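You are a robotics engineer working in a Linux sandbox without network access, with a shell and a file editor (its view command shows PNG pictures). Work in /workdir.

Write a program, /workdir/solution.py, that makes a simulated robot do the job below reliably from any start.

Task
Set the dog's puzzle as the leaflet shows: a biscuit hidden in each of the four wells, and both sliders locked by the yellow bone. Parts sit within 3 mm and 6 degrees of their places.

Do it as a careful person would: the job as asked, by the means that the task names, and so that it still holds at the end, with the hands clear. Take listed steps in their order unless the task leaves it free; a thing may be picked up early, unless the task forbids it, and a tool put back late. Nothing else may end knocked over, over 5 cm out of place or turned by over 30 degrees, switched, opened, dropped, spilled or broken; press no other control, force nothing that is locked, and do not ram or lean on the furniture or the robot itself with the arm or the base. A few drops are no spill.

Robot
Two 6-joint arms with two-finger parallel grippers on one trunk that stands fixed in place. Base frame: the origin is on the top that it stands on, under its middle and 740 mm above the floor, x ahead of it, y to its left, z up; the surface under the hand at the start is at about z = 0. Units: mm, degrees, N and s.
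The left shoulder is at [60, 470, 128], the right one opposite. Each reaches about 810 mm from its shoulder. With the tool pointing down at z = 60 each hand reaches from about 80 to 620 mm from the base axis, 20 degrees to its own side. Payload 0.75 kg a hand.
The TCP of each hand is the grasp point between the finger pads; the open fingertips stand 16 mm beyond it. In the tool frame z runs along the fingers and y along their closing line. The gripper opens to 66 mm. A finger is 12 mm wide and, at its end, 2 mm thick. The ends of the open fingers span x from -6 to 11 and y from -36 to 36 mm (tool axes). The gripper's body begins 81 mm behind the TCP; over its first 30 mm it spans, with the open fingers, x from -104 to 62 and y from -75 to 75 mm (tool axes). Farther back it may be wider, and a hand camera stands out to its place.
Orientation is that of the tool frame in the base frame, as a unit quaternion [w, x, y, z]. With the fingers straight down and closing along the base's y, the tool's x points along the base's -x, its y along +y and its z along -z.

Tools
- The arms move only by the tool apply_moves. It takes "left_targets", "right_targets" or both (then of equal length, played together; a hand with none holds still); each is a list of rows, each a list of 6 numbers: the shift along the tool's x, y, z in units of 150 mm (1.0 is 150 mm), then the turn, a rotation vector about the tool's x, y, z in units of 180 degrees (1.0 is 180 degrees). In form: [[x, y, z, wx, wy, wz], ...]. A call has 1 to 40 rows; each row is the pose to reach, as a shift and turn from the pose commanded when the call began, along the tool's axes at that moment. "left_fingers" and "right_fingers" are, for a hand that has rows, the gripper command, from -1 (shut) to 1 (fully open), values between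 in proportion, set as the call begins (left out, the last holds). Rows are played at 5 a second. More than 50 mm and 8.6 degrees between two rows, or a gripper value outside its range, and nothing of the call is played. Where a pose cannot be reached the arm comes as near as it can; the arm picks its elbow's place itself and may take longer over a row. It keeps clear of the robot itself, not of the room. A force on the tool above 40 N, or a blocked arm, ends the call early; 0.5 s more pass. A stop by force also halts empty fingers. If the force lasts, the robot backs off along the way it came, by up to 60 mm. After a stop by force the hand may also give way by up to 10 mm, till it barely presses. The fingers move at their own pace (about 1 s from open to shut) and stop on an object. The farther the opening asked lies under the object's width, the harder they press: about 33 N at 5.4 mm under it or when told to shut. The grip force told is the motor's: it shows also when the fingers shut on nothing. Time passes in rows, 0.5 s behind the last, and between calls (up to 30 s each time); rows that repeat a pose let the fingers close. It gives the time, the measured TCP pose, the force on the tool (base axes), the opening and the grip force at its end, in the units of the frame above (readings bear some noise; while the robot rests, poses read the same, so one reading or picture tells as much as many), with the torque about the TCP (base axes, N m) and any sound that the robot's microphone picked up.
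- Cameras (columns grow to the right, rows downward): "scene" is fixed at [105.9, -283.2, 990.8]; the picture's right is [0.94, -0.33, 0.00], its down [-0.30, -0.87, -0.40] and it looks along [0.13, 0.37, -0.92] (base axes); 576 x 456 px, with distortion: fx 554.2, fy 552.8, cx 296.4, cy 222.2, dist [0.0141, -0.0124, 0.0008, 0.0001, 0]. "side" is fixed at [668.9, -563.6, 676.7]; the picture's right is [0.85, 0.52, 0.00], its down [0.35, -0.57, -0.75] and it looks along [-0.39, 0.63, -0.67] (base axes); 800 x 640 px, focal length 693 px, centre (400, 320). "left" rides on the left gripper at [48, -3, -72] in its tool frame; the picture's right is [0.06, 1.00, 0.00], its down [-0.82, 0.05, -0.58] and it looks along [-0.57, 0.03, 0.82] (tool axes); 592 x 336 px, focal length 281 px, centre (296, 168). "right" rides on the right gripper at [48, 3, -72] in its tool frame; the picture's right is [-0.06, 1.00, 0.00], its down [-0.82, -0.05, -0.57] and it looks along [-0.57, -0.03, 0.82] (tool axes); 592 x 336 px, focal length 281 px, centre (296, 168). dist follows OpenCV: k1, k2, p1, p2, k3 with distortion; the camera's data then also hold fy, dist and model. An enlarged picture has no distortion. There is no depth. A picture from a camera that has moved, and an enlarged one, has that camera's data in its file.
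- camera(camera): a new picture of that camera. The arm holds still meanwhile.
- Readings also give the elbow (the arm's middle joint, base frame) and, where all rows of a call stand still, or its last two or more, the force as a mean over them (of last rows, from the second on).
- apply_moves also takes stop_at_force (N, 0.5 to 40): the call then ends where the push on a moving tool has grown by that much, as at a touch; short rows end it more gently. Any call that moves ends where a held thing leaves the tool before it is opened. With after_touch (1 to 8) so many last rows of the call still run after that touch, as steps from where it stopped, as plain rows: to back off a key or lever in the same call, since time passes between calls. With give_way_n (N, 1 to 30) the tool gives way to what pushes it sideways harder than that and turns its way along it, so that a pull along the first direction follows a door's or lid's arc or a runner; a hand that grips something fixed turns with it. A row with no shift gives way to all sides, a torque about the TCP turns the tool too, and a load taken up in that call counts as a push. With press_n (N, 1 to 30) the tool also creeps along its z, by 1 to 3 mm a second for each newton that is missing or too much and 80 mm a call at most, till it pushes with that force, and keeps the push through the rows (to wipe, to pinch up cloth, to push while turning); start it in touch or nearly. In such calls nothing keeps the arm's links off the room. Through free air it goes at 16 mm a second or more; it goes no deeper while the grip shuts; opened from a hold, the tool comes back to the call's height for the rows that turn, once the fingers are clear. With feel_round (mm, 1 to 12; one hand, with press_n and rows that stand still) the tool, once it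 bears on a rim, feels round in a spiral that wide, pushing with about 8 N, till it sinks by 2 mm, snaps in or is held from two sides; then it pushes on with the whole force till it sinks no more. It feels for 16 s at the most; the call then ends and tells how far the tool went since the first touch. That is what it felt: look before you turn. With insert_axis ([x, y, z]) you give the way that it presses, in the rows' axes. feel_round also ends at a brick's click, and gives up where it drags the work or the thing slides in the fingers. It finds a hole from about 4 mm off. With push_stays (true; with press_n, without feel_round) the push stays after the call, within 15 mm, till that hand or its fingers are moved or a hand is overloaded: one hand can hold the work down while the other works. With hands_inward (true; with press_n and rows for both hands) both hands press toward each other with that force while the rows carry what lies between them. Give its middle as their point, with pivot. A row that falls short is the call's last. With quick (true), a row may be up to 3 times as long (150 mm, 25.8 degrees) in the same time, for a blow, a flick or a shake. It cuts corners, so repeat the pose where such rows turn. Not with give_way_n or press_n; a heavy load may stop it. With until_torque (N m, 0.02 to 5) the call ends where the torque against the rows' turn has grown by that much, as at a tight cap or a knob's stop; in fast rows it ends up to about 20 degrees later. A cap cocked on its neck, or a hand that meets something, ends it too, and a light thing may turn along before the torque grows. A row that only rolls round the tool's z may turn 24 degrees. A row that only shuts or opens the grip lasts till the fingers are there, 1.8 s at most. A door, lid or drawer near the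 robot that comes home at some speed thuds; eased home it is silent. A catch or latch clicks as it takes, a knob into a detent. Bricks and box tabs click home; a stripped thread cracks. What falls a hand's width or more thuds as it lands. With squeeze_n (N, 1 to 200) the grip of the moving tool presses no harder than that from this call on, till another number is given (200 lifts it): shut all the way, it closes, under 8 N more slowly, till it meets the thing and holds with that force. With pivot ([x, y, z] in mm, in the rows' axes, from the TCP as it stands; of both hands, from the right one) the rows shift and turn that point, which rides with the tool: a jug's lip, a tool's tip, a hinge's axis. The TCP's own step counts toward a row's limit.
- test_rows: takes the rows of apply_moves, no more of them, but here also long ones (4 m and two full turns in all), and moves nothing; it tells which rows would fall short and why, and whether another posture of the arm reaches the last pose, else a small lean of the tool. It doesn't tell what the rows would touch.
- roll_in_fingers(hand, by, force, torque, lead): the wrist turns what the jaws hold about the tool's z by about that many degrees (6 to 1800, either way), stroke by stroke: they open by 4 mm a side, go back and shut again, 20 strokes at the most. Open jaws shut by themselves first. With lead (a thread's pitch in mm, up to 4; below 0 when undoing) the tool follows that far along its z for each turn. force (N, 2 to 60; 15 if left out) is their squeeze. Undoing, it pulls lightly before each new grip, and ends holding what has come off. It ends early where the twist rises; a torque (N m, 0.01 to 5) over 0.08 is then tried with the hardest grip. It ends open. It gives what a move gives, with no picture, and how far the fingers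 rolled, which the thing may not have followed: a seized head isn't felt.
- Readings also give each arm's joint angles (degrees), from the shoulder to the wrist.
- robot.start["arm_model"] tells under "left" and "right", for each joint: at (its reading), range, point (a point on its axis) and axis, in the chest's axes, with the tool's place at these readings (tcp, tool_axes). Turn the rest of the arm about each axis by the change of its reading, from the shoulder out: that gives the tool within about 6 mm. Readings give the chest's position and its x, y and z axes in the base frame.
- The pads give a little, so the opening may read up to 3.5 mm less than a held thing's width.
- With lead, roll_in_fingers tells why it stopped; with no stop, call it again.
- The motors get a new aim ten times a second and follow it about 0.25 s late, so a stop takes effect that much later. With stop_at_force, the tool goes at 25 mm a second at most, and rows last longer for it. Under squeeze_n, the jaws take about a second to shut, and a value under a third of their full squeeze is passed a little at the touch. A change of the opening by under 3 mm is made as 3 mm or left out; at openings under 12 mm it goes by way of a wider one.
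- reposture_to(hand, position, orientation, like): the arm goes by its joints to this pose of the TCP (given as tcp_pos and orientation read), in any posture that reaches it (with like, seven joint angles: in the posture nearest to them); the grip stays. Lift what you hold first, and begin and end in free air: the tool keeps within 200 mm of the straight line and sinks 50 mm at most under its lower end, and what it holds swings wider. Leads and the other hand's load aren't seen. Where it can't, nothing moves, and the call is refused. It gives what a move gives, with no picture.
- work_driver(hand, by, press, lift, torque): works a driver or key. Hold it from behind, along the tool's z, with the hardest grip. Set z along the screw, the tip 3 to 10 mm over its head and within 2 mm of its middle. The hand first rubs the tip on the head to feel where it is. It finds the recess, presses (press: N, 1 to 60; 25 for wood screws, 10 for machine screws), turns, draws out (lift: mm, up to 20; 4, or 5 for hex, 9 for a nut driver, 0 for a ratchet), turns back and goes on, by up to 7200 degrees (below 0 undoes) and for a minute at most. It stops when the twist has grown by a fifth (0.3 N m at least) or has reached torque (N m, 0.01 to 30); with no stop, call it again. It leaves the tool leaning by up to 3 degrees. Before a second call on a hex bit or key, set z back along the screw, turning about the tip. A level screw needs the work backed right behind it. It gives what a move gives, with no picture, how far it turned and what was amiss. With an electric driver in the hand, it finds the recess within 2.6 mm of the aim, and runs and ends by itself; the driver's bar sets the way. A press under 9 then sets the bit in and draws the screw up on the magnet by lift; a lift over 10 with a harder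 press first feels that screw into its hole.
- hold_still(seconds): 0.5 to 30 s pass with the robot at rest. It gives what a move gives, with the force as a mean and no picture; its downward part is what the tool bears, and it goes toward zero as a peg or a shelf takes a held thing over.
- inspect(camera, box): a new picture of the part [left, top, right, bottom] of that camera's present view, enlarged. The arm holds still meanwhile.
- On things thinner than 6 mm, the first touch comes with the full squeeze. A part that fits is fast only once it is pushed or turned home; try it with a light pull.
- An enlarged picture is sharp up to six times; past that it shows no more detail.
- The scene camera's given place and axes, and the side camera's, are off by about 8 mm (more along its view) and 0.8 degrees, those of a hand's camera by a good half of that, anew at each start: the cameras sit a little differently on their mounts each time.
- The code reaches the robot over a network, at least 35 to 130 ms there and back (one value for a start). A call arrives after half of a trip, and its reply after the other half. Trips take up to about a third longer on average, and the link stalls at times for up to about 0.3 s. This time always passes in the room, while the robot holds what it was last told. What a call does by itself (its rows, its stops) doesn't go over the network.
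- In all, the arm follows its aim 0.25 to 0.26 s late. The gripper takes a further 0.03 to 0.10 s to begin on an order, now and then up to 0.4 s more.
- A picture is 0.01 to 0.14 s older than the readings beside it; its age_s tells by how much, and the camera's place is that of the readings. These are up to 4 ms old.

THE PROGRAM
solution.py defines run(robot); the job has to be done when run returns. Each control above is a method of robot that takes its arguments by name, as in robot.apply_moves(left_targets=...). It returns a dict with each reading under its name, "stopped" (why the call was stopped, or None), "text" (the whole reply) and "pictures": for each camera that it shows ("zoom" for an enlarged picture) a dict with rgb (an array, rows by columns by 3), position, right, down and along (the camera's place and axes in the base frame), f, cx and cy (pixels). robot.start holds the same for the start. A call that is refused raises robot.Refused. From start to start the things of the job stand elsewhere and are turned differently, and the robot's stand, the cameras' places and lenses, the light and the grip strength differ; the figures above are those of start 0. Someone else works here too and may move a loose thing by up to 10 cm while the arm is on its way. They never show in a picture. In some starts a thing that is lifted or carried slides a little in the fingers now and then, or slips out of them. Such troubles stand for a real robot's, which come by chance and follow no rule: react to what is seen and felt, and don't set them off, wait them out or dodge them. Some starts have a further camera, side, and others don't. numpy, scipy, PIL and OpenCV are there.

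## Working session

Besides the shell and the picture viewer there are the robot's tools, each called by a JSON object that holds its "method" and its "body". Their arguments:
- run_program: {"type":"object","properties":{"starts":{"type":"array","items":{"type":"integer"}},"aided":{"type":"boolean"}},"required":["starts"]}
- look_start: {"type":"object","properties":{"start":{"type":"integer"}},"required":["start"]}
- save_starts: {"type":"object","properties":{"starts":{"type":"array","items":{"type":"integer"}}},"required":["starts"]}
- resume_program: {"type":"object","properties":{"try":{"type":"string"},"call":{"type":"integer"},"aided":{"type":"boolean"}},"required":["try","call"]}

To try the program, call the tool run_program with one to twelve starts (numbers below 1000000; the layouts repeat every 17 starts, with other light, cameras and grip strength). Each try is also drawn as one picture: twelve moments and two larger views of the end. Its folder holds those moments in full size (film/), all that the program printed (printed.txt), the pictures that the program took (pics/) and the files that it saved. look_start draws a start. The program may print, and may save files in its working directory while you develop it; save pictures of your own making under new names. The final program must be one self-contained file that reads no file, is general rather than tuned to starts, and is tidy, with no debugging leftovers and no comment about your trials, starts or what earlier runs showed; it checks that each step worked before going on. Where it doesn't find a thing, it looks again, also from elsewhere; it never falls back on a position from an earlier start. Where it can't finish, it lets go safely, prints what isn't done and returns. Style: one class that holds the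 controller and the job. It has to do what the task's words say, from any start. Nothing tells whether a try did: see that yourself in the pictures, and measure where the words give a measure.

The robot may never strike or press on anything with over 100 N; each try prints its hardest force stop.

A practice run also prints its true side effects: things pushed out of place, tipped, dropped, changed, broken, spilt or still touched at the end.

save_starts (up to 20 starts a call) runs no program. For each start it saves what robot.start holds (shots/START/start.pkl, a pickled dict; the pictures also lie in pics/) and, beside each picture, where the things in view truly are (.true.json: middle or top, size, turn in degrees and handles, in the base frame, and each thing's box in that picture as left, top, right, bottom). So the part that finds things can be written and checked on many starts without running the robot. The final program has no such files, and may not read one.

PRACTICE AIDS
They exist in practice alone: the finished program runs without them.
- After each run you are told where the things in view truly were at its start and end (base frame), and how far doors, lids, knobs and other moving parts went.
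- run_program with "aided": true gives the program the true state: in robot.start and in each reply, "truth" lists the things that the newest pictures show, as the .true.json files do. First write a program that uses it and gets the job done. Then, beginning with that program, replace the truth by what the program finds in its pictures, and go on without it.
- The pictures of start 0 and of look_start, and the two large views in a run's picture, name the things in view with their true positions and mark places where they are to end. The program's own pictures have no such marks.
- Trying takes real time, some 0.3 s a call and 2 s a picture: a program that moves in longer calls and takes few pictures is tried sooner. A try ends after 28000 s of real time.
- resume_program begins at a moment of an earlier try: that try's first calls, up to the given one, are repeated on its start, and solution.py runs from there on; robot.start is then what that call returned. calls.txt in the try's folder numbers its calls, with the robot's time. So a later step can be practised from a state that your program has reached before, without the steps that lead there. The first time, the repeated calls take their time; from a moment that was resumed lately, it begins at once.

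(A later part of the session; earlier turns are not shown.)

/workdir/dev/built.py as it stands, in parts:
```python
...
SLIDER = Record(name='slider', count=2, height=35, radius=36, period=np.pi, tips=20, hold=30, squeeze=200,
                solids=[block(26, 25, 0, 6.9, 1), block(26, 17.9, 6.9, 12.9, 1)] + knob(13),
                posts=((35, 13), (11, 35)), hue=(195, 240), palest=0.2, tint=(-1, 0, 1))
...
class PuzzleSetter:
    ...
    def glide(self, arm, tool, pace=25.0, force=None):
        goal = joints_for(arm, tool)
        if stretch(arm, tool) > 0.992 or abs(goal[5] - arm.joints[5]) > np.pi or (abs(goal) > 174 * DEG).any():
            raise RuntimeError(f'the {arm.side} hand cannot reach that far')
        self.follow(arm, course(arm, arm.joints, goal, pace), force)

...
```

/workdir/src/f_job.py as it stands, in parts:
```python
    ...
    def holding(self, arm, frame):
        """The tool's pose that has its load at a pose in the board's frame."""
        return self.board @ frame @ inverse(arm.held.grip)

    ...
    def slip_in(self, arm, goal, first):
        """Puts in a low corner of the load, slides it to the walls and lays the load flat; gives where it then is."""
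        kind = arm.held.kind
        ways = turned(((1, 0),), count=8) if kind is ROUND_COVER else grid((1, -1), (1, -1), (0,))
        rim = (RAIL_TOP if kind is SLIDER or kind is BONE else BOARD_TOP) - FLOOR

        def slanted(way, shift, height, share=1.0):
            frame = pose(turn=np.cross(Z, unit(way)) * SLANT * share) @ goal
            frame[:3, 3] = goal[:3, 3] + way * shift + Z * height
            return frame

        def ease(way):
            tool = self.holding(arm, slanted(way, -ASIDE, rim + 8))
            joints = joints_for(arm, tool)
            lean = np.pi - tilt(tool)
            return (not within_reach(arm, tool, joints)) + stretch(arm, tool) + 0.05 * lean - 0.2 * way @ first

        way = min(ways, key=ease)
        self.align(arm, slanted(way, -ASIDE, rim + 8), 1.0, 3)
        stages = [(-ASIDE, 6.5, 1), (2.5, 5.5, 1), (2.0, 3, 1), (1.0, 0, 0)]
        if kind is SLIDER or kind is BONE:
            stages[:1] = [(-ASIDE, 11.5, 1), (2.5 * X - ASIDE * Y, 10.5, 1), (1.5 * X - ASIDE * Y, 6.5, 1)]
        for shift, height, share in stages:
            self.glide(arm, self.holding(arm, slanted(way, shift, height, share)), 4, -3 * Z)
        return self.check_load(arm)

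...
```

```bash
cd /workdir && python3 - <<'E'
p='src/f_job.py'; s=open(p).read()
old="""        for shift, height, share in stages:
            self.glide(arm, self.holding(arm, slanted(way, shift, height, share)), 4, -3 * Z)
"""
new="""        walled = Y if kind is SLIDER else X + Y
        for shift, height, share in stages:
            shift = np.minimum(shift, shift * walled)
            self.glide(arm, self.holding(arm, slanted(way, shift, height, share)), 4, -3 * Z)
"""
assert old in s
open(p,'w').write(s.replace(old,new))
E
grep -n "ASIDE\|^X\|^Y\|^Z\|X, Y, Z" src/*.py | head -20; cat runs/035_start7/trace.txt | head -60; grep -h "mount" runs/035_start*/trace.txt | head -40
```

```text
src/a_geometry.py:14:X, Y, Z = np.eye(3)
src/b_shapes.py:86:    ways = np.array([X, Y, Z, unit(X + Y), unit(X + Z), unit(Y + Z)])
src/e_control.py:5:YAWS = np.arange(24) * 15 * DEG
src/e_control.py:7:SLANT, ASIDE = 7 * DEG, 4.5
src/f_job.py:265:            tool = self.holding(arm, slanted(way, -ASIDE, rim + 8))
src/f_job.py:271:        self.align(arm, slanted(way, -ASIDE, rim + 8), 1.0, 3)
src/f_job.py:272:        stages = [(-ASIDE, 6.5, 1), (2.5, 5.5, 1), (2.0, 3, 1), (1.0, 0, 0)]
src/f_job.py:274:            stages[:1] = [(-ASIDE, 11.5, 1), (2.5 * X - ASIDE * Y, 10.5, 1), (1.5 * X - ASIDE * Y, 6.5, 1)]
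   1    3.5       travel 36 miss [-3.6 3.4 4.1] low 251 stretch 0.64
   5    7.2       travel 36 miss [2.0 1.0 1.1] low 248 stretch 0.64
   9   11.0       travel 36 miss [2.0 1.5 0.9] low 248 stretch 0.64
  12   13.0  mount share 1.00
  13   15.6       travel 36 miss [-1.6 -1.1 1.3] low 248 stretch 0.64
  17   19.3       travel 36 miss [2.5 1.5 0.7] low 248 stretch 0.64
  21   23.1       travel 36 miss [0.4 -1.4 0.5] low 247 stretch 0.64
  24   25.1  mount share 1.00
  25   26.7       travel 36 miss [-2.0 1.3 1.8] low 249 stretch 0.64
  26   27.9       travel 36 miss [-0.0 -0.8 -1.3] low 246 stretch 0.64
  28   27.9 SURVEY board [309.8 -73.3 -179.6] leaflet [491.0 -108.0 -98.0 1.3] ['bi[199 241]', 'bi[209 130]', 'bi[260 156]', 'bi[268 96]', 'sl[420 117]', 'sl[288 -305]', 'bo[164 -253]', 'ro[386 -217]', 'sq[306 310]']
  29   37.9       travel 36 miss [-6.9 -1.2 -6.5] low 149 stretch 0.93
  31   41.8       travel 36 miss [-3.3 -1.8 -14.7] low 173 stretch 0.92
  33   45.5       travel 36 miss [-2.6 -2.5 2.8] low 158 stretch 0.92
  35   49.3       travel 36 miss [0.3 -2.7 2.6] low 148 stretch 0.92
  37   52.1       travel 36 miss [0.7 1.6 -5.1] low 160 stretch 0.89
  39   57.3       travel 36 miss [0.3 1.8 5.1] low 252 stretch 0.64
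  40   61.3       travel 36 miss [-0.6 -0.7 -5.9] low 141 stretch 0.86
  41   61.3   sighting right share 0.97 n 403
  42   65.0       travel 36 miss [-0.2 -0.9 -3.1] low 185 stretch 0.76
  43   65.0   sighting right share 0.98 n 471
  44   68.8       travel 36 miss [0.2 0.1 0.4] low 147 stretch 0.87
  45   68.8   sighting right share 0.96 n 463
  45   68.8 SETBACK in calibrate : a hand did not get to see the board 
  47   72.7       travel 36 miss [-1.2 0.8 1.4] low 248 stretch 0.64
  51   76.5       travel 36 miss [0.7 -1.2 0.2] low 247 stretch 0.64
  55   80.3       travel 36 miss [-0.5 1.4 0.0] low 247 stretch 0.64
  58   82.3  mount share 1.00
  59   86.9       travel 36 miss [-1.3 -1.4 3.7] low 251 stretch 0.64
  63   90.6       travel 36 miss [1.0 0.9 2.3] low 249 stretch 0.64
  67   94.3       travel 36 miss [0.4 -1.1 0.5] low 247 stretch 0.64
  70   96.4  mount share 1.00
  71   97.9       travel 36 miss [0.4 1.6 1.0] low 248 stretch 0.64
  72   99.1       travel 36 miss [0.4 -0.2 1.2] low 248 stretch 0.64
  74   99.1 SURVEY board [309.9 -73.3 -179.6] leaflet [494.0 -111.0 -97.0 1.3] ['bi[199 241]', 'bi[209 130]', 'bi[260 156]', 'bi[268 96]', 'sl[420 117]', 'sl[288 -305]', 'bo[164 -253]', 'ro[386 -217]', 'sq[306 310]']
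  75  108.8       travel 36 miss [-8.2 -1.9 -6.2] low 149 stretch 0.93
  77  112.7       travel 36 miss [-3.9 -0.5 -5.4] low 183 stretch 0.92
  79  116.3       travel 36 miss [-3.5 -2.5 -0.7] low 154 stretch 0.92
  81  120.1       travel 36 miss [-2.2 1.4 -3.2] low 143 stretch 0.92
  83  122.9       travel 36 miss [1.3 0.4 1.2] low 166 stretch 0.89
  85  128.1       travel 36 miss [0.7 3.1 5.9] low 253 stretch 0.64
  86  132.1       travel 36 miss [-1.6 -0.4 -4.4] low 142 stretch 0.86
  87  132.1   sighting right share 0.99 n 411
  88  135.7       travel 36 miss [-0.7 -0.6 -7.4] low 181 stretch 0.76
  89  135.7   sighting right share 0.98 n 483
  90  139.4       travel 36 miss [1.6 1.0 0.3] low 147 stretch 0.87
  91  139.4   sighting right share 0.95 n 464
  91  139.4 SETBACK in calibrate : a hand did not get to see the board 
  93  143.1       travel 36 miss [-2.2 0.7 2.0] low 249 stretch 0.64
  97  147.1       travel 36 miss [0.0 -0.3 -0.2] low 247 stretch 0.64
 101  150.8       travel 36 miss [1.7 -0.4 -0.5] low 246 stretch 0.64
 104  152.8  mount share 1.00
 105  157.2       travel 36 miss [-1.5 -1.1 3.4] low 250 stretch 0.64
 109  160.9       travel 36 miss [0.4 0.4 1.3] low 248 stretch 0.64
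 113  164.7       travel 36 miss [-0.3 -0.9 2.0] low 249 stretch 0.64
 116  166.7  mount share 1.00
 117  168.3       travel 36 miss [1.7 -0.1 0.7] low 248 stretch 0.64
 118  169.5       travel 36 miss [-0.4 -0.7 -0.0] low 247 stretch 0.64
 120  169.5 SURVEY board [309.8 -73.3 -179.6] leaflet [491.0 -111.0 -98.0 1.3] ['bi[199 241]', 'bi[209 130]', 'bi[260 156]', 'bi[268 96]', 'sl[420 117]', 'sl[288 -305]', 'bo[164 -253]', 'ro[386 -217]', 'sq[306 310]']
 121  179.3       travel 36 miss [-5.6 -0.6 -4.9] low 150 stretch 0.93
  12   12.6  mount share 1.00
  24   25.4  mount share 1.00
  12   11.6  mount share 1.00
  24   23.5  mount share 1.00
  12   12.3  mount share 1.00
  24   25.4  mount share 1.00
  12   11.6  mount share 1.00
  24   23.7  mount share 1.00
  12   12.1  mount share 1.00
  24   24.2  mount share 1.00
  12   13.0  mount share 1.00
  24   25.1  mount share 1.00
  58   82.3  mount share 1.00
  70   96.4  mount share 1.00
 104  152.8  mount share 1.00
 116  166.7  mount share 1.00
  12   12.4  mount share 1.00
  24   24.2  mount share 1.00
  12   11.4  mount share 1.00
  24   23.4  mount share 1.00
```

```bash
cd /workdir && cat src/e_control.py; cat dev/debug.py
```

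```text
# ---------------------------------------------------------------- the controller and the job

YAWS = np.arange(24) * 15 * DEG
LEANS = np.array([0, 10, -10, 20, -20, 30]) * DEG
SLANT, ASIDE = 7 * DEG, 4.5
CRUISE, CLEARANCE = 72.0, 20.0
PATIENCE = 10
SWEEP = grid((380, 220, 60), (-300, -130, 130, 300), (0,))


class PuzzleSetter:
    """A step that meets with a setback raises RuntimeError; the hand then lets go and the step begins anew."""

    def __init__(self, robot):
        self.robot = robot
        self.arms = [arm_of(robot.start, side) for side in ('left', 'right')]
        self.cameras = {name: Record(table=table_colour(picture), frame=camera_pose(picture))
                        for name, picture in robot.start['pictures'].items() if name in ('scene', 'side')}
        self.body = [(0, 0, 50, 60), (0, 0, 36, 400)]
        self.body += [(*arm.shoulder[:2], *size) for arm in self.arms for size in ((105, 25), (78, 190))]
        self.board = self.leaflet = None
        self.loose, self.disproved, self.places = [], [], leaflet_places()
        self.setbacks, self.shaken, self.chance = 0, False, np.random.default_rng(0)
        for arm in self.arms:
            arm.table = table_colour(robot.start['pictures'][arm.side])
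            self.take_readings(arm, robot.start)
            arm.aim = arm.joints + USUAL_LEAD.mean(0)

    @property
    def placed(self):
        return [place.part for place in self.places if place.part]

    def things(self, but=None):
        """Kind and pose of each part that lies open on the table or the board."""
        on_top = [part for part in self.placed if part.kind is not BISCUIT]
        return [(part.kind, part.pose) for part in self.loose if part is not but] + \
            [(part.kind, self.board @ part.pose) for part in on_top if part is not but]

    def missing(self, kind):
        """How many parts of a kind are not accounted for."""
        known = self.loose + self.placed + [arm.held for arm in self.arms if arm.held]
        return kind.count - sum(part.kind is kind for part in known)

    def undone(self):
        return [place for place in self.places if not done(place)]

    # ------------------------------------------------------------ moving

    def take_readings(self, arm, reply):
        arm.opening = reply[arm.side + '_width']
        self.locate(arm, pose_of_quaternion(reply[arm.side + '_tcp_pos'], reply[arm.side + '_orientation']))

    def locate(self, arm, read):
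        arm.joints = joints_of(arm, read)
        arm.tool = true_tool(arm, arm.joints, arm.errors)

    def send(self, arm, aims, **options):
        """Plays joint aims as rows."""
        steps = [step for before, aim in zip([arm.aim] + aims, aims) for step in short_steps(arm, before, aim)]
        for first in range(0, len(steps), 40):
            batch, start = steps[first:first + 40], tool_of(arm, arm.aim)
            rows = [(difference(start, tool_of(arm, aim)) / np.repeat((150, np.pi), 3)).tolist() for aim in batch]
            try:
                reply = self.robot.apply_moves(**{arm.side + '_targets': rows}, **options)
            except self.robot.Refused as refusal:
                raise RuntimeError(f'a move was refused: {refusal}') from refusal
            self.take_readings(arm, reply)
            arm.aim, arm.parked = batch[-1], False
            if reply['stopped'] or 'out of reach' in reply['text']:
                last_played = min(batch, key=lambda aim: abs(aim - arm.joints).sum())
                arm.aim, arm.halted = arm.joints.copy() if reply['stopped'] else last_played, True
                raise RuntimeError(f'the {arm.side} hand was stopped: {reply["stopped"] or "out of reach"}')

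    def restate_aim(self, arm):
        """Commands the arm's pose outright, since a stop leaves in doubt from where the rows count."""
        arm.aim = arm.joints + arm.lead.mean(0)
        tool = tool_of(arm, arm.aim)
        with suppress(self.robot.Refused):
            self.take_readings(arm, self.robot.reposture_to(
                hand=arm.side, position=tool[:3, 3].tolist(), orientation=quaternion_of(tool).tolist(),
                like=np.insert(arm.aim / DEG, 2, 0).tolist()))
        arm.halted = False

    def set_fingers(self, arm, opening, squeeze=200):
        command = float(np.clip(2 * opening / FULL_OPENING - 1, -1, 1))
        self.send(arm, [arm.aim], squeeze_n=squeeze, **{arm.side + '_fingers': command})
        for _ in range(4):
            before = arm.opening
            if abs(before - opening) < 1.5:
                break
            self.send(arm, [arm.aim])
            if abs(arm.opening - before) < 0.3:
                break

    def follow(self, arm, path, force=None):
        """Takes the joints along a path, aiming ahead by what their friction needs; force is for work in touch."""
        path, joints = np.array(path), np.arange(6)
        moving = abs(path - arm.joints).max(0) > LEAST_TURN
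        forward, before, aims, push = path[-1] > arm.joints, arm.joints, [], 0
        if force is not None:
            push = force @ jacobian_of(arm, path[-1], tool_of(arm, path[-1])[:3, 3])[:3] / STIFFNESS
            moving |= abs(push) > LEAST_TURN
        for point in path:
            forward = np.where(abs(point - before) > 0.1 * LEAST_TURN, point > before, forward)
            aims.append(np.where(moving, point + arm.lead[forward.astype(int), joints] + push, arm.aim))
            before = point
        self.send(arm, aims + aims[-1:])
        if force is None:
            change = np.clip(arm.aim - arm.joints - arm.lead[forward.astype(int), joints], -DEG, DEG) * moving
            arm.lead += change * np.where(np.array([~forward, forward]), 0.8, 0.3)
            arm.lead = np.clip(arm.lead, USUAL_LEAD - 2.5 * DEG, USUAL_LEAD + 2.5 * DEG)
            arm.lead[1] = np.maximum(arm.lead[1], arm.lead[0] + 0.5 * (USUAL_LEAD[1] - USUAL_LEAD[0]))

    def glide(self, arm, tool, pace=25.0, force=None):
        goal = joints_for(arm, tool)
        if stretch(arm, tool) > 0.992 or abs(goal[5] - arm.joints[5]) > np.pi or (abs(goal) > 174 * DEG).any():
            raise RuntimeError(f'the {arm.side} hand cannot reach that far')
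        self.follow(arm, course(arm, arm.joints, goal, pace), force)

    def settle(self, arm, tool, flat, height, point=FINGERTIP * Z):
        """Brings a point of the tool to within flat and height of its place, sparing the sticky shoulder if it can."""
        goal = transform(tool, point)
        for _ in range(8):
            here = transform(arm.tool, point)
            miss = np.r_[goal - here, rotation_vector(tool[:3, :3] @ arm.tool[:3, :3].T)]
            if near_enough(miss, flat, height):
                return
            if np.linalg.norm(miss[:3]) > 7 or np.linalg.norm(miss[3:]) > 2.5 * DEG:
                self.glide(arm, tool, 10)
                continue
            weights = np.array([1, 1, 0.6, 40, 40, 60])
            slopes = np.vstack([jacobian_of(arm, arm.joints, here) * weights[:, None], np.diag([3, 120, 15, 8, 5, 3])])
            turn = np.linalg.lstsq(slopes, np.r_[miss * weights, np.zeros(6)], rcond=None)[0]
            self.follow(arm, [arm.joints + turn / 2, arm.joints + turn])
        if np.linalg.norm(goal - transform(arm.tool, point)) > 8:
            raise RuntimeError(f'the {arm.side} hand does not get to its place')

    def room(self, tool, opening, ignore=None, load=None):
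        """By how much a gripper and its load clear everything but the ignored part, beyond what they need."""
        local = hand_points(opening)
        if load:
            rim = transform(load.grip, turned(((load.kind.radius, 0),), count=8))
            local = np.vstack([local, np.c_[rim, np.full(len(rim), 2)]])
        points = transform(tool, local[:, :3])
        posts = [(*at[:2, 3], radius, at[2, 3] + height)
                 for kind, at in self.things(ignore) for radius, height in kind.posts]
        distance = np.minimum(post_distance(points, self.body + posts), points[:, 2] + 12 * (local[:, 3] < 4))
        if self.board is not None:
            distance = np.minimum(distance, board_distance(points, self.board))
        if self.leaflet:
            distance = np.minimum(distance, leaflet_distance(points, self.leaflet.pose))
        return (distance - local[:, 3]).min()

    def lowest(self, arm, tool):
        """The height of the fingertips, or of the foot of their load."""
        points = transform(arm.held.grip, np.vstack(arm.held.kind.solids)) if arm.held else FINGERTIP * Z[None]
        return transform(tool, points)[:, 2].min()

    def rise(self, arm, height):
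        """Goes straight up till nothing of the hand or its load is lower than height."""
        lift = height - self.lowest(arm, arm.tool)
        if lift > 8:
            self.glide(arm, drawn_in(arm, raised(arm.tool, lift)), 18)

    def travel(self, arm, tool, pace=36.0):
        """Goes over everything to a pose in free air, by way of the middle of the arm's range if need be."""
        for other in self.arms:
            if other is not arm and not other.parked and arm.parked is not None:
                self.park(other)
        self.rise(arm, CRUISE)
        start, end = arm.joints, joints_for(arm, tool)
        routes = [[]]
        for lift in (25, 50, 80):
            over = [joints_for(arm, drawn_in(arm, raised(frame, lift))) for frame in (arm.tool, tool)]
            routes += [over[1:], over[:1], over]
        bearings = [-(start[0] + share * (end[0] - start[0])) for share in (0.5, 0.2, 0.8)]
        for radius, height, bearing in grid((400, 300), (150, 210), bearings + [-np.sign(arm.shoulder[1]) * 50 * DEG]):
            point = np.r_[arm.shoulder[:2] + radius * np.array([np.cos(bearing), np.sin(bearing)]), height]
            middle = joints_for(arm, pointing_down(point, bearing))
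            routes.append([np.r_[middle[:5], joints[5]] for joints in (start, end)])
        ends = np.array([arm.tool[:3, 3], tool[:3, 3]])
        at_ends = np.array([self.room(frame, arm.opening, load=arm.held) for frame in (arm.tool, tool)])
        best = None
        for route in routes:
            stops = [start] + route + [end]
            path = [joints for a, b in zip(stops, stops[1:]) for joints in course(arm, a, b, pace)]
            frames = [true_tool(arm, joints, arm.errors) for joints in path]
            rooms = np.array([self.room(frame, arm.opening, load=arm.held) for frame in frames])
            needs = [min(CLEARANCE, *(at_ends + 0.3 * np.linalg.norm(ends - frame[:3, 3], axis=1))) for frame in frames]
            margin = (rooms - needs).min() + 3
            if best is None or margin > best[0] + 2 or margin > 0:
                best = (margin, rooms.min(), path)
            if margin > 0:
                break
        if best[1] < min(0, *at_ends) - 4:
            raise RuntimeError(f'the {arm.side} hand finds no free way')
        self.follow(arm, best[2])

    def park(self, arm, bearing=8 * DEG):
        bearing *= np.sign(arm.shoulder[1])
        point = arm.shoulder + (200 * np.cos(bearing), 200 * np.sin(bearing), 135)
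        arm.parked = None
        self.travel(arm, pointing_down(point, bearing))
        arm.parked = True

    # ------------------------------------------------------------ looking

    def look(self, arm):
        picture = self.robot.camera(camera=arm.side)['pictures'][arm.side]
        self.locate(arm, camera_pose(picture) @ inverse(arm.given_mount))
        view = view_of(picture, arm.table, arm.tool @ arm.mount)
        view.hidden = silhouette(view, arm.tool, [finger_solid(arm.opening, side) for side in (1, -1)])
        return view

    def without(self, view, things):
        """The view with some things, each a pose and its solids, counted as hidden."""
        hidden = view.hidden.copy()
        for frame, solids in things:
            if min(transform(inverse(view.frame) @ frame, solid)[:, 2].max() for solid in solids) > 0:
                hidden |= grown(silhouette(view, frame, solids), 1)
        return altered(view, hidden=hidden)

    def on_board(self):
        return [(self.board @ part.pose, part.kind.solids) for part in self.placed if part.kind is not BISCUIT]

    def singled_out(self, view, kind, frame, but=None):
        """The view without the things that stand before a part at frame or may be mistaken for it."""
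        own, hidden = grown(silhouette(view, frame, kind.solids), 1), view.hidden.copy()
        for other, at in self.things(but):
            before = np.linalg.norm(at[:3, 3] - view.frame[:3, 3]) < np.linalg.norm(frame[:3, 3] - view.frame[:3, 3])
            if (before or other is kind) and apart(at, frame) < 120:
                shown = grown(silhouette(view, at, other.solids), 3) & colour_mask(view, other)
                hidden |= shown & (own == 0) if other is kind else shown
        view = altered(view, hidden=hidden)
        return self.without(view, [(self.board, [BOARD_SOLID])]) if kind is BISCUIT and frame[2, 3] < 4 else view

    def measure_mount(self, arm):
        """Finds how the hand's camera sits, from the dark fingers' outline against the brightest of a few views."""
        brightest = 0
        for bearing in (-40, -16, 8):
            self.park(arm, bearing * DEG)
            self.set_fingers(arm, FULL_OPENING)
            self.send(arm, [arm.aim] * 3)
            picture = self.robot.camera(camera=arm.side)['pictures'][arm.side]
            brightest = np.maximum(brightest, picture['rgb'])
        arm.given_mount = inverse(tool_of(arm, arm.joints)) @ camera_pose(picture)
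        fit = fit_mount(view_of({**picture, 'rgb': brightest}, arm.table, arm.given_mount), arm.opening)
        if fit.share < 0.85:
            raise RuntimeError(f'the {arm.side} camera does not show the fingers clearly')
        arm.mount = inverse(fit.pose) @ arm.given_mount

    def track_board(self, arm, view, search=True):
        """Updates the board's pose from a hand's view; tells whether the view shows it well enough."""
        load = [(arm.tool @ arm.held.grip, arm.held.kind.solids)] if arm.held else []
        for spread, reaches, least in ((spread_of(2, 0.7, 0.25, 1), (6, 4, 3, 2, 2), 0.8),
                                       (spread_of(8, 1, 0.3, 4), (20, 14, 9, 6, 4, 2, 2), 0.68)):
            fit = fit_board(self.without(view, load + self.on_board()), levelled(self.board), spread, reaches)
            if fit.share > least and fit.count > 50:
                break
        else:
            fit = search and find_board(self.without(view, load), self.board[:3, 3], 120, spread_of(30, 1, 0.3, 8))
            if not fit or fit.share < 0.68 or fit.count < 120:
                return False
        self.board = fit.pose
        return True

    def notice(self, view, close=True):
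        """Updates the list of loose parts from a view, and gives those that it shows."""
        fixed = [(self.board, [BOARD_SOLID])] + self.on_board()
        view = self.without(view, fixed + ([(self.leaflet.pose, [LEAFLET_SOLID])] if self.leaflet else []))
< truncated lines 273-278 >
...se else 4):
                if any(apart(part.pose, fit.pose) < 15 for part in disproved):
                    continue
                part = next((part for part in known if apart(part.pose, fit.pose) < 22), None)
                if part is None:
                    part = Part(kind, fit.pose)
                    self.loose.append(part)
                part.pose = fit.pose
                shown.append(part)
            for part in known:
                if part not in shown and sample(bare, project(view, part.pose, turned(((7, 8),), count=6))).all():
                    self.forget(part)
            mine = sorted((part for part in self.loose if part.kind is kind), key=shown.__contains__)
            for part in mine[:max(0, -self.missing(kind))]:
                self.forget(part)
        return shown

    def forget(self, part):
        self.loose = [other for other in self.loose if other is not part]

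    def fixed_view(self, name):
        camera = self.cameras[name]
        return view_of(self.robot.camera(camera=name)['pictures'][name], camera.table, camera.frame)

    def survey(self, register=False):
        """Looks over the table with the arms parked; register sets the fixed cameras by the board's known pose."""
        for arm in self.arms:
            if not arm.parked:
                self.park(arm)
        for name in sorted(self.cameras, reverse=True):
            camera, view = self.cameras[name], self.fixed_view(name)
            fit = find_board(view, np.array([280.0, 0.0]), 400, spread_of(30, 15, 1, 5))
            if fit and fit.count > 250:
                gap = difference(fit.pose, self.board) if register else np.full(6, np.inf)
                if np.hypot(gap[0], gap[1]) > 50 or abs(gap[5]) > 4 * DEG:
                    self.board = levelled(fit.pose)
                view.frame = camera.frame = levelled(self.board) @ inverse(fit.pose) @ view.frame
            leaflet = find_leaflet(view)
            if leaflet.score > (0.9 * self.leaflet.score if self.leaflet else 0.65):
                self.leaflet = leaflet
            if self.board is not None:
                self.notice(view, close=False)

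    def viewpoint(self, arm, point, roll, distance=125, lean=0.0, ahead=8.0):
        """A free tool pose that brings a point into the clear part of the hand camera's view, or as near as may be."""
        bearing = np.arctan2(*(point - arm.shoulder)[1::-1])
        tool = pointing_down(point, bearing + roll, lean)
        tool = tool @ pose((ahead, 0, -distance))
        for _ in range(40):
            if within_reach(arm, tool, joints_for(arm, tool)) and stretch(arm, tool) < 0.93 and \
                    self.room(tool, FULL_OPENING) > 25:
                return tool
            tool[:3, 3] += 10 * unit(arm.shoulder + (250, 0, 80) - tool[:3, 3])
        return None

    def views_of(self, point, rolls=(0,)):
        """Yields a hand and its view of a point, from each of these sides that a hand gets to."""
        for roll in rolls:
            tools = [(arm, self.viewpoint(arm, point, roll * DEG)) for arm in self.arms]
            tools = [(arm, tool) for arm, tool in tools if tool is not None]
            if tools:
                arm, tool = min(tools, key=lambda entry: apart(entry[1], pose(point)) + 40 * entry[0].parked)
                self.travel(arm, tool)
                self.set_fingers(arm, FULL_OPENING)
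                yield arm, self.look(arm)

    def unexplained(self, view, kind):
        """The view without the leaflet and the known parts of a kind."""
        things = [(at, other.solids) for other, at in self.things() if other is kind]
        return self.without(view, things + ([(self.leaflet.pose, [LEAFLET_SOLID])] if self.leaflet else []))

    def search(self, kind):
        """Looks with the hands for the missing parts of a kind: on the board, where their colour shows, all round."""
        points = [transform(self.board, (x, y, BOARD_TOP)) for x, y in grid((-50, 50), (CHANNEL_Y, 45))]
        points += [place for name in self.cameras
                   for _, place in blobs(self.unexplained(self.fixed_view(name), kind), kind, FLOOR / 2)]
        points += list(SWEEP)
        for index, point in enumerate(points):
            if any(np.linalg.norm(point[:2] - other[:2]) < 40 for other in points[:index]):
                continue
            for arm, view in self.views_of(point, (0, 50)):
                on_board = self.track_board(arm, view, search=False)
                self.notice(view)
                for place in self.undone():
                    if on_board and place.kind is kind is BISCUIT and not place.part and self.missing(kind):
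                        at = self.sighted(view, place, place.rest)
                        place.part = None if at is None else Part(kind, at)
                fit = self.missing(kind) and find_stray(self.unexplained(view, kind), kind, self.board)
                if fit:
                    self.loose.append(Part(kind, fit.pose))
                if not self.missing(kind):
                    return
        raise LookupError(f'a {kind.name} is not to be found')

    def search_board(self):
        for point in SWEEP:
            for _, view in self.views_of(point):
                fit = find_board(view, point, 160, spread_of(30, 15, 4, 8))
                if fit and fit.share > 0.8 and fit.count > 150:
                    self.board = levelled(fit.pose)
                    return
        raise LookupError('the board is not to be found')

    def calibrate(self):
        """Finds the errors in both arms' readings by looking at the board from several sides."""
        sightings, start = [], self.board
        for arm in self.arms:
            for roll, distance, lean in ((-70, 125, 5), (0, 170, 18), (70, 125, 5), (0, 110, -5), (-30, 150, 25)):
                if sum(other is arm for other, _, _ in sightings) >= 3:
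                    break
                tool = self.viewpoint(arm, transform(self.board, BOARD_TOP * Z), roll * DEG, distance, lean * DEG, -15)
                if tool is None:
                    continue
                self.travel(arm, tool)
                fit = find_board(self.look(arm), self.board[:3, 3], 130, spread_of(30, 15, 4, 8))
                if fit and fit.share > 0.8 and fit.count > 150:
                    fit.pose = inverse(arm.tool) @ fit.pose
                    sightings.append((arm, arm.joints, fit))
                    errors, self.board = calibrated(self.arms, sightings, start)
                    for each, own in zip(self.arms, errors):
                        each.errors = own
                        self.locate(each, tool_of(each, each.joints))
        if not all(any(other is arm for other, _, _ in sightings) for arm in self.arms):
            self.board = None
            raise RuntimeError('a hand did not get to see the board')

    def prepare(self):
        for arm in self.arms:
            self.measure_mount(arm)
        self.survey()
        if self.board is None:
            self.search_board()
        self.calibrate()
        self.survey(register=True)
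import pickle, traceback, time, functools
_LOG=[]; _CALLS=[0]; _T=[0]; _TRUTH=[None]
def _f(v,n=1): return '['+' '.join(f'{x:.{n}f}' for x in np.ravel(v))+']'
def _show(d): return _f(np.r_[d[:3],d[3:]/DEG])
def _say(*a):
    _TXT.append(f'{_CALLS[0]:4d} {_T[0]:6.1f} '+' '.join(str(x) for x in a))
_TXT=[]
class _Proxy:
    def __init__(s,r): s._r=r; s.start=r.start; s.Refused=r.Refused; _TRUTH[0]=r.start.get('truth')
    def __getattr__(s,n):
        def call(**k):
            try: r=getattr(s._r,n)(**k)
            except s.Refused as e: _say('NOTE REFUSED',n,e); raise
            _CALLS[0]+=1; _T[0]=r.get('t',_T[0])
            if r.get('pictures') and r.get('truth'): _TRUTH[0]=r['truth']
            if 'out of reach' in r.get('text',''): _say('NOTE SHORT',[v for q,v in r.items() if 'out of reach' in q])
            if r.get('stopped'): _say('STOPPED',r['stopped'],'|',r['text'][:600].replace('\n',' / '))
            return r
        return call
def _wrap(name,after=None,before=None):
    old=getattr(PuzzleSetter,name)
    def new(s,*a,**k):
        if before: before(s,*a,**k)
        try: r=old(s,*a,**k)
        except Exception as e:
            if not hasattr(e,'said'): e.said=1; _say('SETBACK in',name,':',e,'' if type(e) in (RuntimeError,LookupError) else traceback.format_exc()[-700:].replace('\n','/'))
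            raise
        if after: after(s,r,*a,**k)
        return r
    setattr(PuzzleSetter,name,new)
_wrap('check_load',lambda s,at,arm:_say('    load at',_f(at[:3,3]),'tilt %.1f'%(tilt(at)/DEG),'lead',_f((arm.aim-arm.joints)/DEG)))
_wrap('glide',lambda s,r,arm,tool,pace=25,force=None:force is not None and arm.held and _say('    stage miss',_f(transform(arm.tool,FINGERTIP*Z)-transform(tool,FINGERTIP*Z))))
def _keep(s,view,arm):
    _LOG.append(dict(call=_CALLS[0],side=arm.side,frame=view.frame,tool=arm.tool,opening=arm.opening,table=arm.table,board=s.board,held=arm.held and (arm.held.kind.name,arm.held.grip),placed=[(p.kind.name,p.pose) for p in s.placed],loose=[(p.kind.name,p.pose) for p in s.loose]))
_wrap('look',_keep)
_wrap('plan',lambda s,p,*a:_say('PLAN',p.part.kind.name,p.arm.side,_f(p.part.pose[:2,3],0),'->',_f((p.place.rest if p.place else p.spot)[:2,3],0),'RELAY'*(p.place is None),'yaw %.0f lean %.0f cost %.1f'%(p.yaw/DEG,p.lean/DEG,p.cost)))
_wrap('pick',lambda s,r,p:_say('  picked span',p.arm.opening,'grip err',_show(difference(inverse(grip_pose(p.part.kind,p.yaw,p.lean)),p.arm.held.grip))))
_S=[0]
_wrap('settle',lambda s,r,arm,tool,flat,h,point=FINGERTIP*Z:_say('    settle',r,_CALLS[0]-_S[0],'calls miss',_f(transform(arm.tool,point)-transform(tool,point)),_f(rotation_vector(arm.tool[:3,:3]@tool[:3,:3].T)/DEG)),lambda *a,**k:_S.__setitem__(0,_CALLS[0]))
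_wrap('glide',lambda s,r,arm,tool,pace=25,force=None:force is None and _say('      glide',pace,'miss',_f(transform(arm.tool,FINGERTIP*Z)-transform(tool,FINGERTIP*Z)),'stretch %.2f'%stretch(arm,tool)))
_G=[0]
_wrap('check_grip',lambda s,r,arm,view:arm.held and _say('    grip change',_show(difference(_G[0],arm.held.grip)),arm.opening),lambda s,arm,view:_G.__setitem__(0,arm.held.grip))
_B=[0]
_wrap('track_board',lambda s,r,*a,**k:_say('    board',r,_show(difference(_B[0],s.board))),lambda s,*a,**k:_B.__setitem__(0,levelled(s.board)))
_wrap('calibrate',lambda s,r:[_say('CAL',a.side,_f(a.errors[:6]/DEG),_show(a.errors[6:])) for a in s.arms])
_wrap('survey',lambda s,r,**k:_say('SURVEY board',s.board is not None and _f([*s.board[:2,3],heading(s.board)/DEG]),'leaflet',s.leaflet and _f([*s.leaflet.pose[:2,3],heading(s.leaflet.pose)/DEG,s.leaflet.score]),[p.kind.name[:2]+_f(p.pose[:2,3],0) for p in s.loose]))
_wrap('travel',lambda s,r,arm,tool,pace=36:_say('      travel',pace,'miss',_f(transform(arm.tool,FINGERTIP*Z)-transform(tool,FINGERTIP*Z)),'low %.0f stretch %.2f'%(s.lowest(arm,arm.tool),stretch(arm,tool))))
def _true_on_board(kind,frame):
    T=_TRUTH[0] or []
    T=T['things'] if isinstance(T,dict) else T
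    b=[t for t in T if 'board' in t['name']]
    if not b: return None
    B=pose((*b[0]['centre'][:2],0),Z*b[0]['yaw']*DEG)
    c=[(transform(inverse(B),t['centre'])-frame[:3,3]-Z*t['size'][2]/2,t) for t in T if kind.name.split()[0] in t['name']]
    if not c: return None
    d,t=min(c,key=lambda e:np.linalg.norm(e[0])); return _f(d)+' tilt %s yaw %.0f'%(t['tilt'],wrapped((t['yaw']-b[0]['yaw'])*DEG,kind.period or 0.01)/DEG)
_FITS=[]
def _sighted(s,at,view,place,frame):
    kind=place.kind; fit=max(_FITS,key=lambda f:(getattr(f,'hug',0)+f.share)*min(f.count,30))
    _say('  INSPECT',kind.name,at is not None,'share %.2f n %d hug %.2f afloat %d'%(fit.share,fit.count,getattr(fit,'hug',0),getattr(fit,'afloat',0)),_show(difference(s.board@frame,fit.pose)),'true',_true_on_board(kind,frame))
_wrap('sighted',_sighted,lambda *a:_FITS.clear())
_fw=fit_biscuit_in_well
def fit_biscuit_in_well(*a):
    _FITS.append(_fw(*a)); return _FITS[-1]
for _n in ('take_step','free_hands','align','insert','bring','carry','push','inspect','set_down','lower_biscuit','centre','review','search','prepare'):
    if hasattr(PuzzleSetter,_n): _wrap(_n)
_wrap('centre',lambda s,r,place:_say('NOTE centred to',_f((place.part.pose-place.rest)[:2,3])),lambda s,place:_say('NOTE centre from',_f((place.part.pose-place.rest)[:2,3])))
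_wrap('search',None,lambda s,kind:_say('NOTE search',kind.name))
_wrap('review',None,lambda s:_say('REVIEW'))
_fm=fit_mount
def fit_mount(view,opening):
    f=_fm(view,opening); _say('NOTE'*int(f.share<.85),'mount share %.2f'%f.share); return f
_cal=calibrated
def calibrated(arms,sightings,board):
    _say('  sighting',sightings[-1][0].side,'share %.2f n %d'%(sightings[-1][2].share,sightings[-1][2].count)); return _cal(arms,sightings,board)
_fp=fit_part
def fit_part(view,kind,start,spread,reach,board=None):
    f=_fp(view,kind,start,spread,reach,board); _FITS.append(f)
    if spread[0]<30 and spread[0]!=7 and spread[2]!=0.3: _say('      fit',kind.name,'share %.2f n %d match %.2f seen %.2f'%(f.share,f.count,f.match,f.seen),_show(difference(start,f.pose)))
    return f
_fbi=fit_biscuit
def fit_biscuit(view,board,starts,spread,reaches):
    f=_fbi(view,board,starts,spread,reaches); _say('      fitbis',len(starts),'share %.2f n %d'%(f.share,f.count)); return f
_fs=find_stray
def find_stray(view,kind,board):
    f=_fs(view,kind,board); _say('NOTE stray',kind.name,f and (_f(f.pose[:3,3]),'tilt %.0f share %.2f match %.2f hug %.2f'%(tilt(f.pose)/DEG,f.share,f.match,f.hug)),'true',_true_on_board(kind,inverse(board)@f.pose) if f else ''); return f
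_fb=fit_board
def fit_board(view,start,spread,reaches):
    f=_fb(view,start,spread,reaches)
    if spread[0]<30: _say('      boardfit share %.2f n %d'%(f.share,f.count),_show(np.sqrt(np.diag(f.doubt))))
    return f
_LEAD=[np.zeros(6),np.zeros(6)]
def _leads(s,r,arm,*a,**k):
    d=(arm.lead-USUAL_LEAD)/DEG; _LEAD[0]=np.minimum(_LEAD[0],d.min(0)); _LEAD[1]=np.maximum(_LEAD[1],d.max(0))
_wrap('follow',_leads)
_run=run
def run(robot):
    t=time.process_time()
    proxy=_Proxy(robot)
    try: _run(proxy)
    except Exception: print(traceback.format_exc()[-1500:])
    if _TRUTH[0]:
        proxy.camera(camera='scene')
        want=[(SLIDER,(-SLIDER_X,CHANNEL_Y)),(SLIDER,(SLIDER_X,CHANNEL_Y)),(BONE,(0,CHANNEL_Y)),(ROUND_COVER,ROUND_AT),(SQUARE_COVER,SQUARE_AT)]
        _say('BISC',' | '.join(str(_true_on_board(BISCUIT,pose((*a,9)))) for a in WELLS))
        _say('FINAL',' | '.join(k.name[:2]+str(_true_on_board(k,pose((*a,FLOOR)))) for k,a in want))
    _say('leads',_f(_LEAD[0]),_f(_LEAD[1]))
    _say('END cpu %.0f'%(time.process_time()-t)); print(_TXT[-1])
    open('trace.txt','w').write('\n'.join(_TXT)+'\n'); pickle.dump(_LOG,open('looks.pkl','wb'))
_wrap('restate_aim',lambda s,r,arm:_say('NOTE restated; lead',_f((arm.aim-arm.joints)/DEG),'moved',_show(difference(_G[0],arm.tool))),lambda s,arm:_G.__setitem__(0,arm.tool))
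```

```bash
cd /workdir && sed -n 60,110p runs/035_start7/trace.txt; ls runs/035_start7/pics | head -50; grep -l "did not get to see" runs/*/trace.txt
```

```text
 121  179.3       travel 36 miss [-5.6 -0.6 -4.9] low 150 stretch 0.93
 123  183.2       travel 36 miss [-3.8 0.1 -5.7] low 183 stretch 0.92
 125  186.8       travel 36 miss [-2.9 -2.7 0.6] low 156 stretch 0.92
 126  186.8   sighting left share 0.91 n 364
 127  190.7       travel 36 miss [-1.4 -0.1 1.0] low 146 stretch 0.93
 129  193.5       travel 36 miss [-0.5 0.7 -2.0] low 163 stretch 0.88
 131  198.5       travel 36 miss [0.4 2.5 4.4] low 251 stretch 0.64
 132  202.7       travel 36 miss [-0.8 -1.2 -5.5] low 141 stretch 0.87
 133  202.7   sighting right share 0.97 n 407
 134  206.4       travel 36 miss [1.1 -1.0 -6.3] low 182 stretch 0.76
 135  206.4   sighting right share 0.99 n 478
 136  210.1       travel 36 miss [0.4 -0.4 1.2] low 148 stretch 0.87
 137  210.1   sighting right share 0.98 n 474
 137  210.1 CAL left [-0.3 -0.1 -0.1 1.3 -1.1 -0.8] [0.0 0.0 0.0 0.1 -0.0 0.0]
 137  210.1 CAL right [0.6 -0.1 -0.1 -0.3 0.1 -1.2] [-0.0 -0.1 -0.0 -0.2 0.1 0.0]
 138  216.6       travel 36 miss [-0.4 -0.2 2.4] low 249 stretch 0.64
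 140  216.6 SURVEY board [311.4 -66.0 179.8] leaflet [494.0 -105.0 -98.0 1.3] ['bi[204 250]', 'bi[212 138]', 'bi[264 164]', 'bi[271 104]', 'sl[424 123]', 'sl[287 -298]', 'bo[163 -244]', 'ro[386 -210]', 'sq[311 317]']
 140  216.6 PLAN biscuit left [264 164] -> [56 -40]  yaw 285 lean 10 cost 2.9
 142  225.4       travel 36 miss [-4.5 3.1 -0.3] low 77 stretch 0.57
 143  225.4 SETBACK in pick : the biscuit is not where it was 
 145  230.7       travel 36 miss [2.3 2.1 2.0] low 249 stretch 0.64
 147  230.7 SURVEY board [311.6 -66.0 179.8] leaflet [494.0 -105.0 -98.0 1.3] ['bi[204 250]', 'bi[213 139]', 'bi[271 104]', 'sl[424 123]', 'sl[287 -298]', 'bo[164 -244]', 'ro[386 -210]', 'sq[311 318]']
 147  230.7 NOTE search biscuit
 150  238.5       travel 36 miss [-0.1 -0.7 -4.9] low 143 stretch 0.93
 152  239.3       boardfit share 0.98 n 380 [0.1 0.1 0.2 0.2 0.1 0.1]
 152  239.3     board True [0.0 0.0 0.3 0.1 0.1 -0.0]
 152  239.3   INSPECT biscuit False share 0.40 n 16 hug 0.00 afloat 0 [-2.6 -2.9 0.0 0.0 -0.0 0.0] true [98.5 -130.0 -9.0] tilt 0 yaw 0
 152  239.3   INSPECT biscuit False share 0.33 n 5 hug 0.00 afloat 0 [-2.3 0.9 -0.0 -0.0 -0.0 0.0] true [-12.5 -130.0 -9.0] tilt 0 yaw 0
 152  239.3   INSPECT biscuit False share 0.00 n 0 hug 0.00 afloat 0 [0.0 0.0 0.0 0.0 0.0 0.0] true [95.0 -216.0 -9.0] tilt 0 yaw 0
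 152  239.3   INSPECT biscuit False share 0.00 n 0 hug 0.00 afloat 0 [0.0 0.0 0.0 0.0 0.0 0.0] true [-9.0 -216.0 -9.0] tilt 0 yaw 0
 152  239.3 NOTE stray biscuit None true 
 153  242.2       travel 36 miss [1.7 -1.3 -8.6] low 141 stretch 0.92
 155  243.0       boardfit share 0.96 n 437 [0.1 0.1 0.2 0.1 0.1 0.1]
 155  243.0     board True [0.1 0.0 0.5 -0.1 0.0 0.1]
 155  243.0 PLAN biscuit left [209 141] -> [56 -40]  yaw 300 lean 20 cost 3.5
 157  250.2       travel 36 miss [-2.7 -0.3 7.7] low 255 stretch 0.64
 158  253.8       travel 36 miss [-4.9 2.0 0.6] low 81 stretch 0.48
 160  256.3       travel 16 miss [-4.7 0.3 -1.2] low 27 stretch 0.52
 161  256.3       fit biscuit share 1.00 n 122 match 0.97 seen 1.00 [-0.9 1.1 -0.0 -0.0 -0.1 0.0]
 163  258.7     settle None 1 calls miss [-0.8 -0.6 -1.0] [0.5 0.2 0.1]
 164  260.5       glide 7 miss [-1.4 3.5 -2.3] stretch 0.51
 165  260.5       fit biscuit share 0.93 n 125 match 0.97 seen 1.00 [-0.1 0.1 0.2 -0.2 -0.1 0.0]
 166  261.8     settle None 1 calls miss [0.7 0.5 -0.7] [0.2 0.0 -0.0]
 169  265.5       fit biscuit share 1.00 n 94 match 0.99 seen 0.92 [1.5 0.8 0.5 -0.1 -0.1 -0.0]
 169  265.5   picked span 25.4 grip err [-1.1 1.9 -0.0 0.2 0.3 -0.3]
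 170  267.7       glide 18 miss [0.2 -1.8 6.4] stretch 0.55
 171  269.9       travel 28 miss [1.0 1.4 -8.8] low 82 stretch 0.76
 172  269.9       fitbis 1 share 0.98 n 92
 172  269.9     grip change [-0.0 -0.0 -0.1 0.0 -0.0 -0.0] 25.4
 172  269.9       boardfit share 0.88 n 358 [0.1 0.1 0.1 0.1 0.1 0.1]
 172  269.9     board True [1.5 1.8 1.2 0.0 -0.0 -0.2]
000_left.json
000_left.png
000_right.json
000_right.png
000_scene.json
000_scene.png
000_side.json
000_side.png
005_left.json
005_left.png
009_left.json
009_left.png
014_left.json
014_left.png
019_right.json
019_right.png
023_right.json
023_right.png
028_right.json
028_right.png
032_side.json
032_side.png
033_scene.json
033_scene.png
036_left.json
036_left.png
038_left.json
038_left.png
041_left.json
041_left.png
043_left.json
043_left.png
046_left.json
046_left.png
050_right.json
050_right.png
053_right.json
053_right.png
055_right.json
055_right.png
061_left.json
061_left.png
066_left.json
066_left.png
071_left.json
071_left.png
076_right.json
076_right.png
080_right.json
080_right.png
runs/035_start7/trace.txt
```

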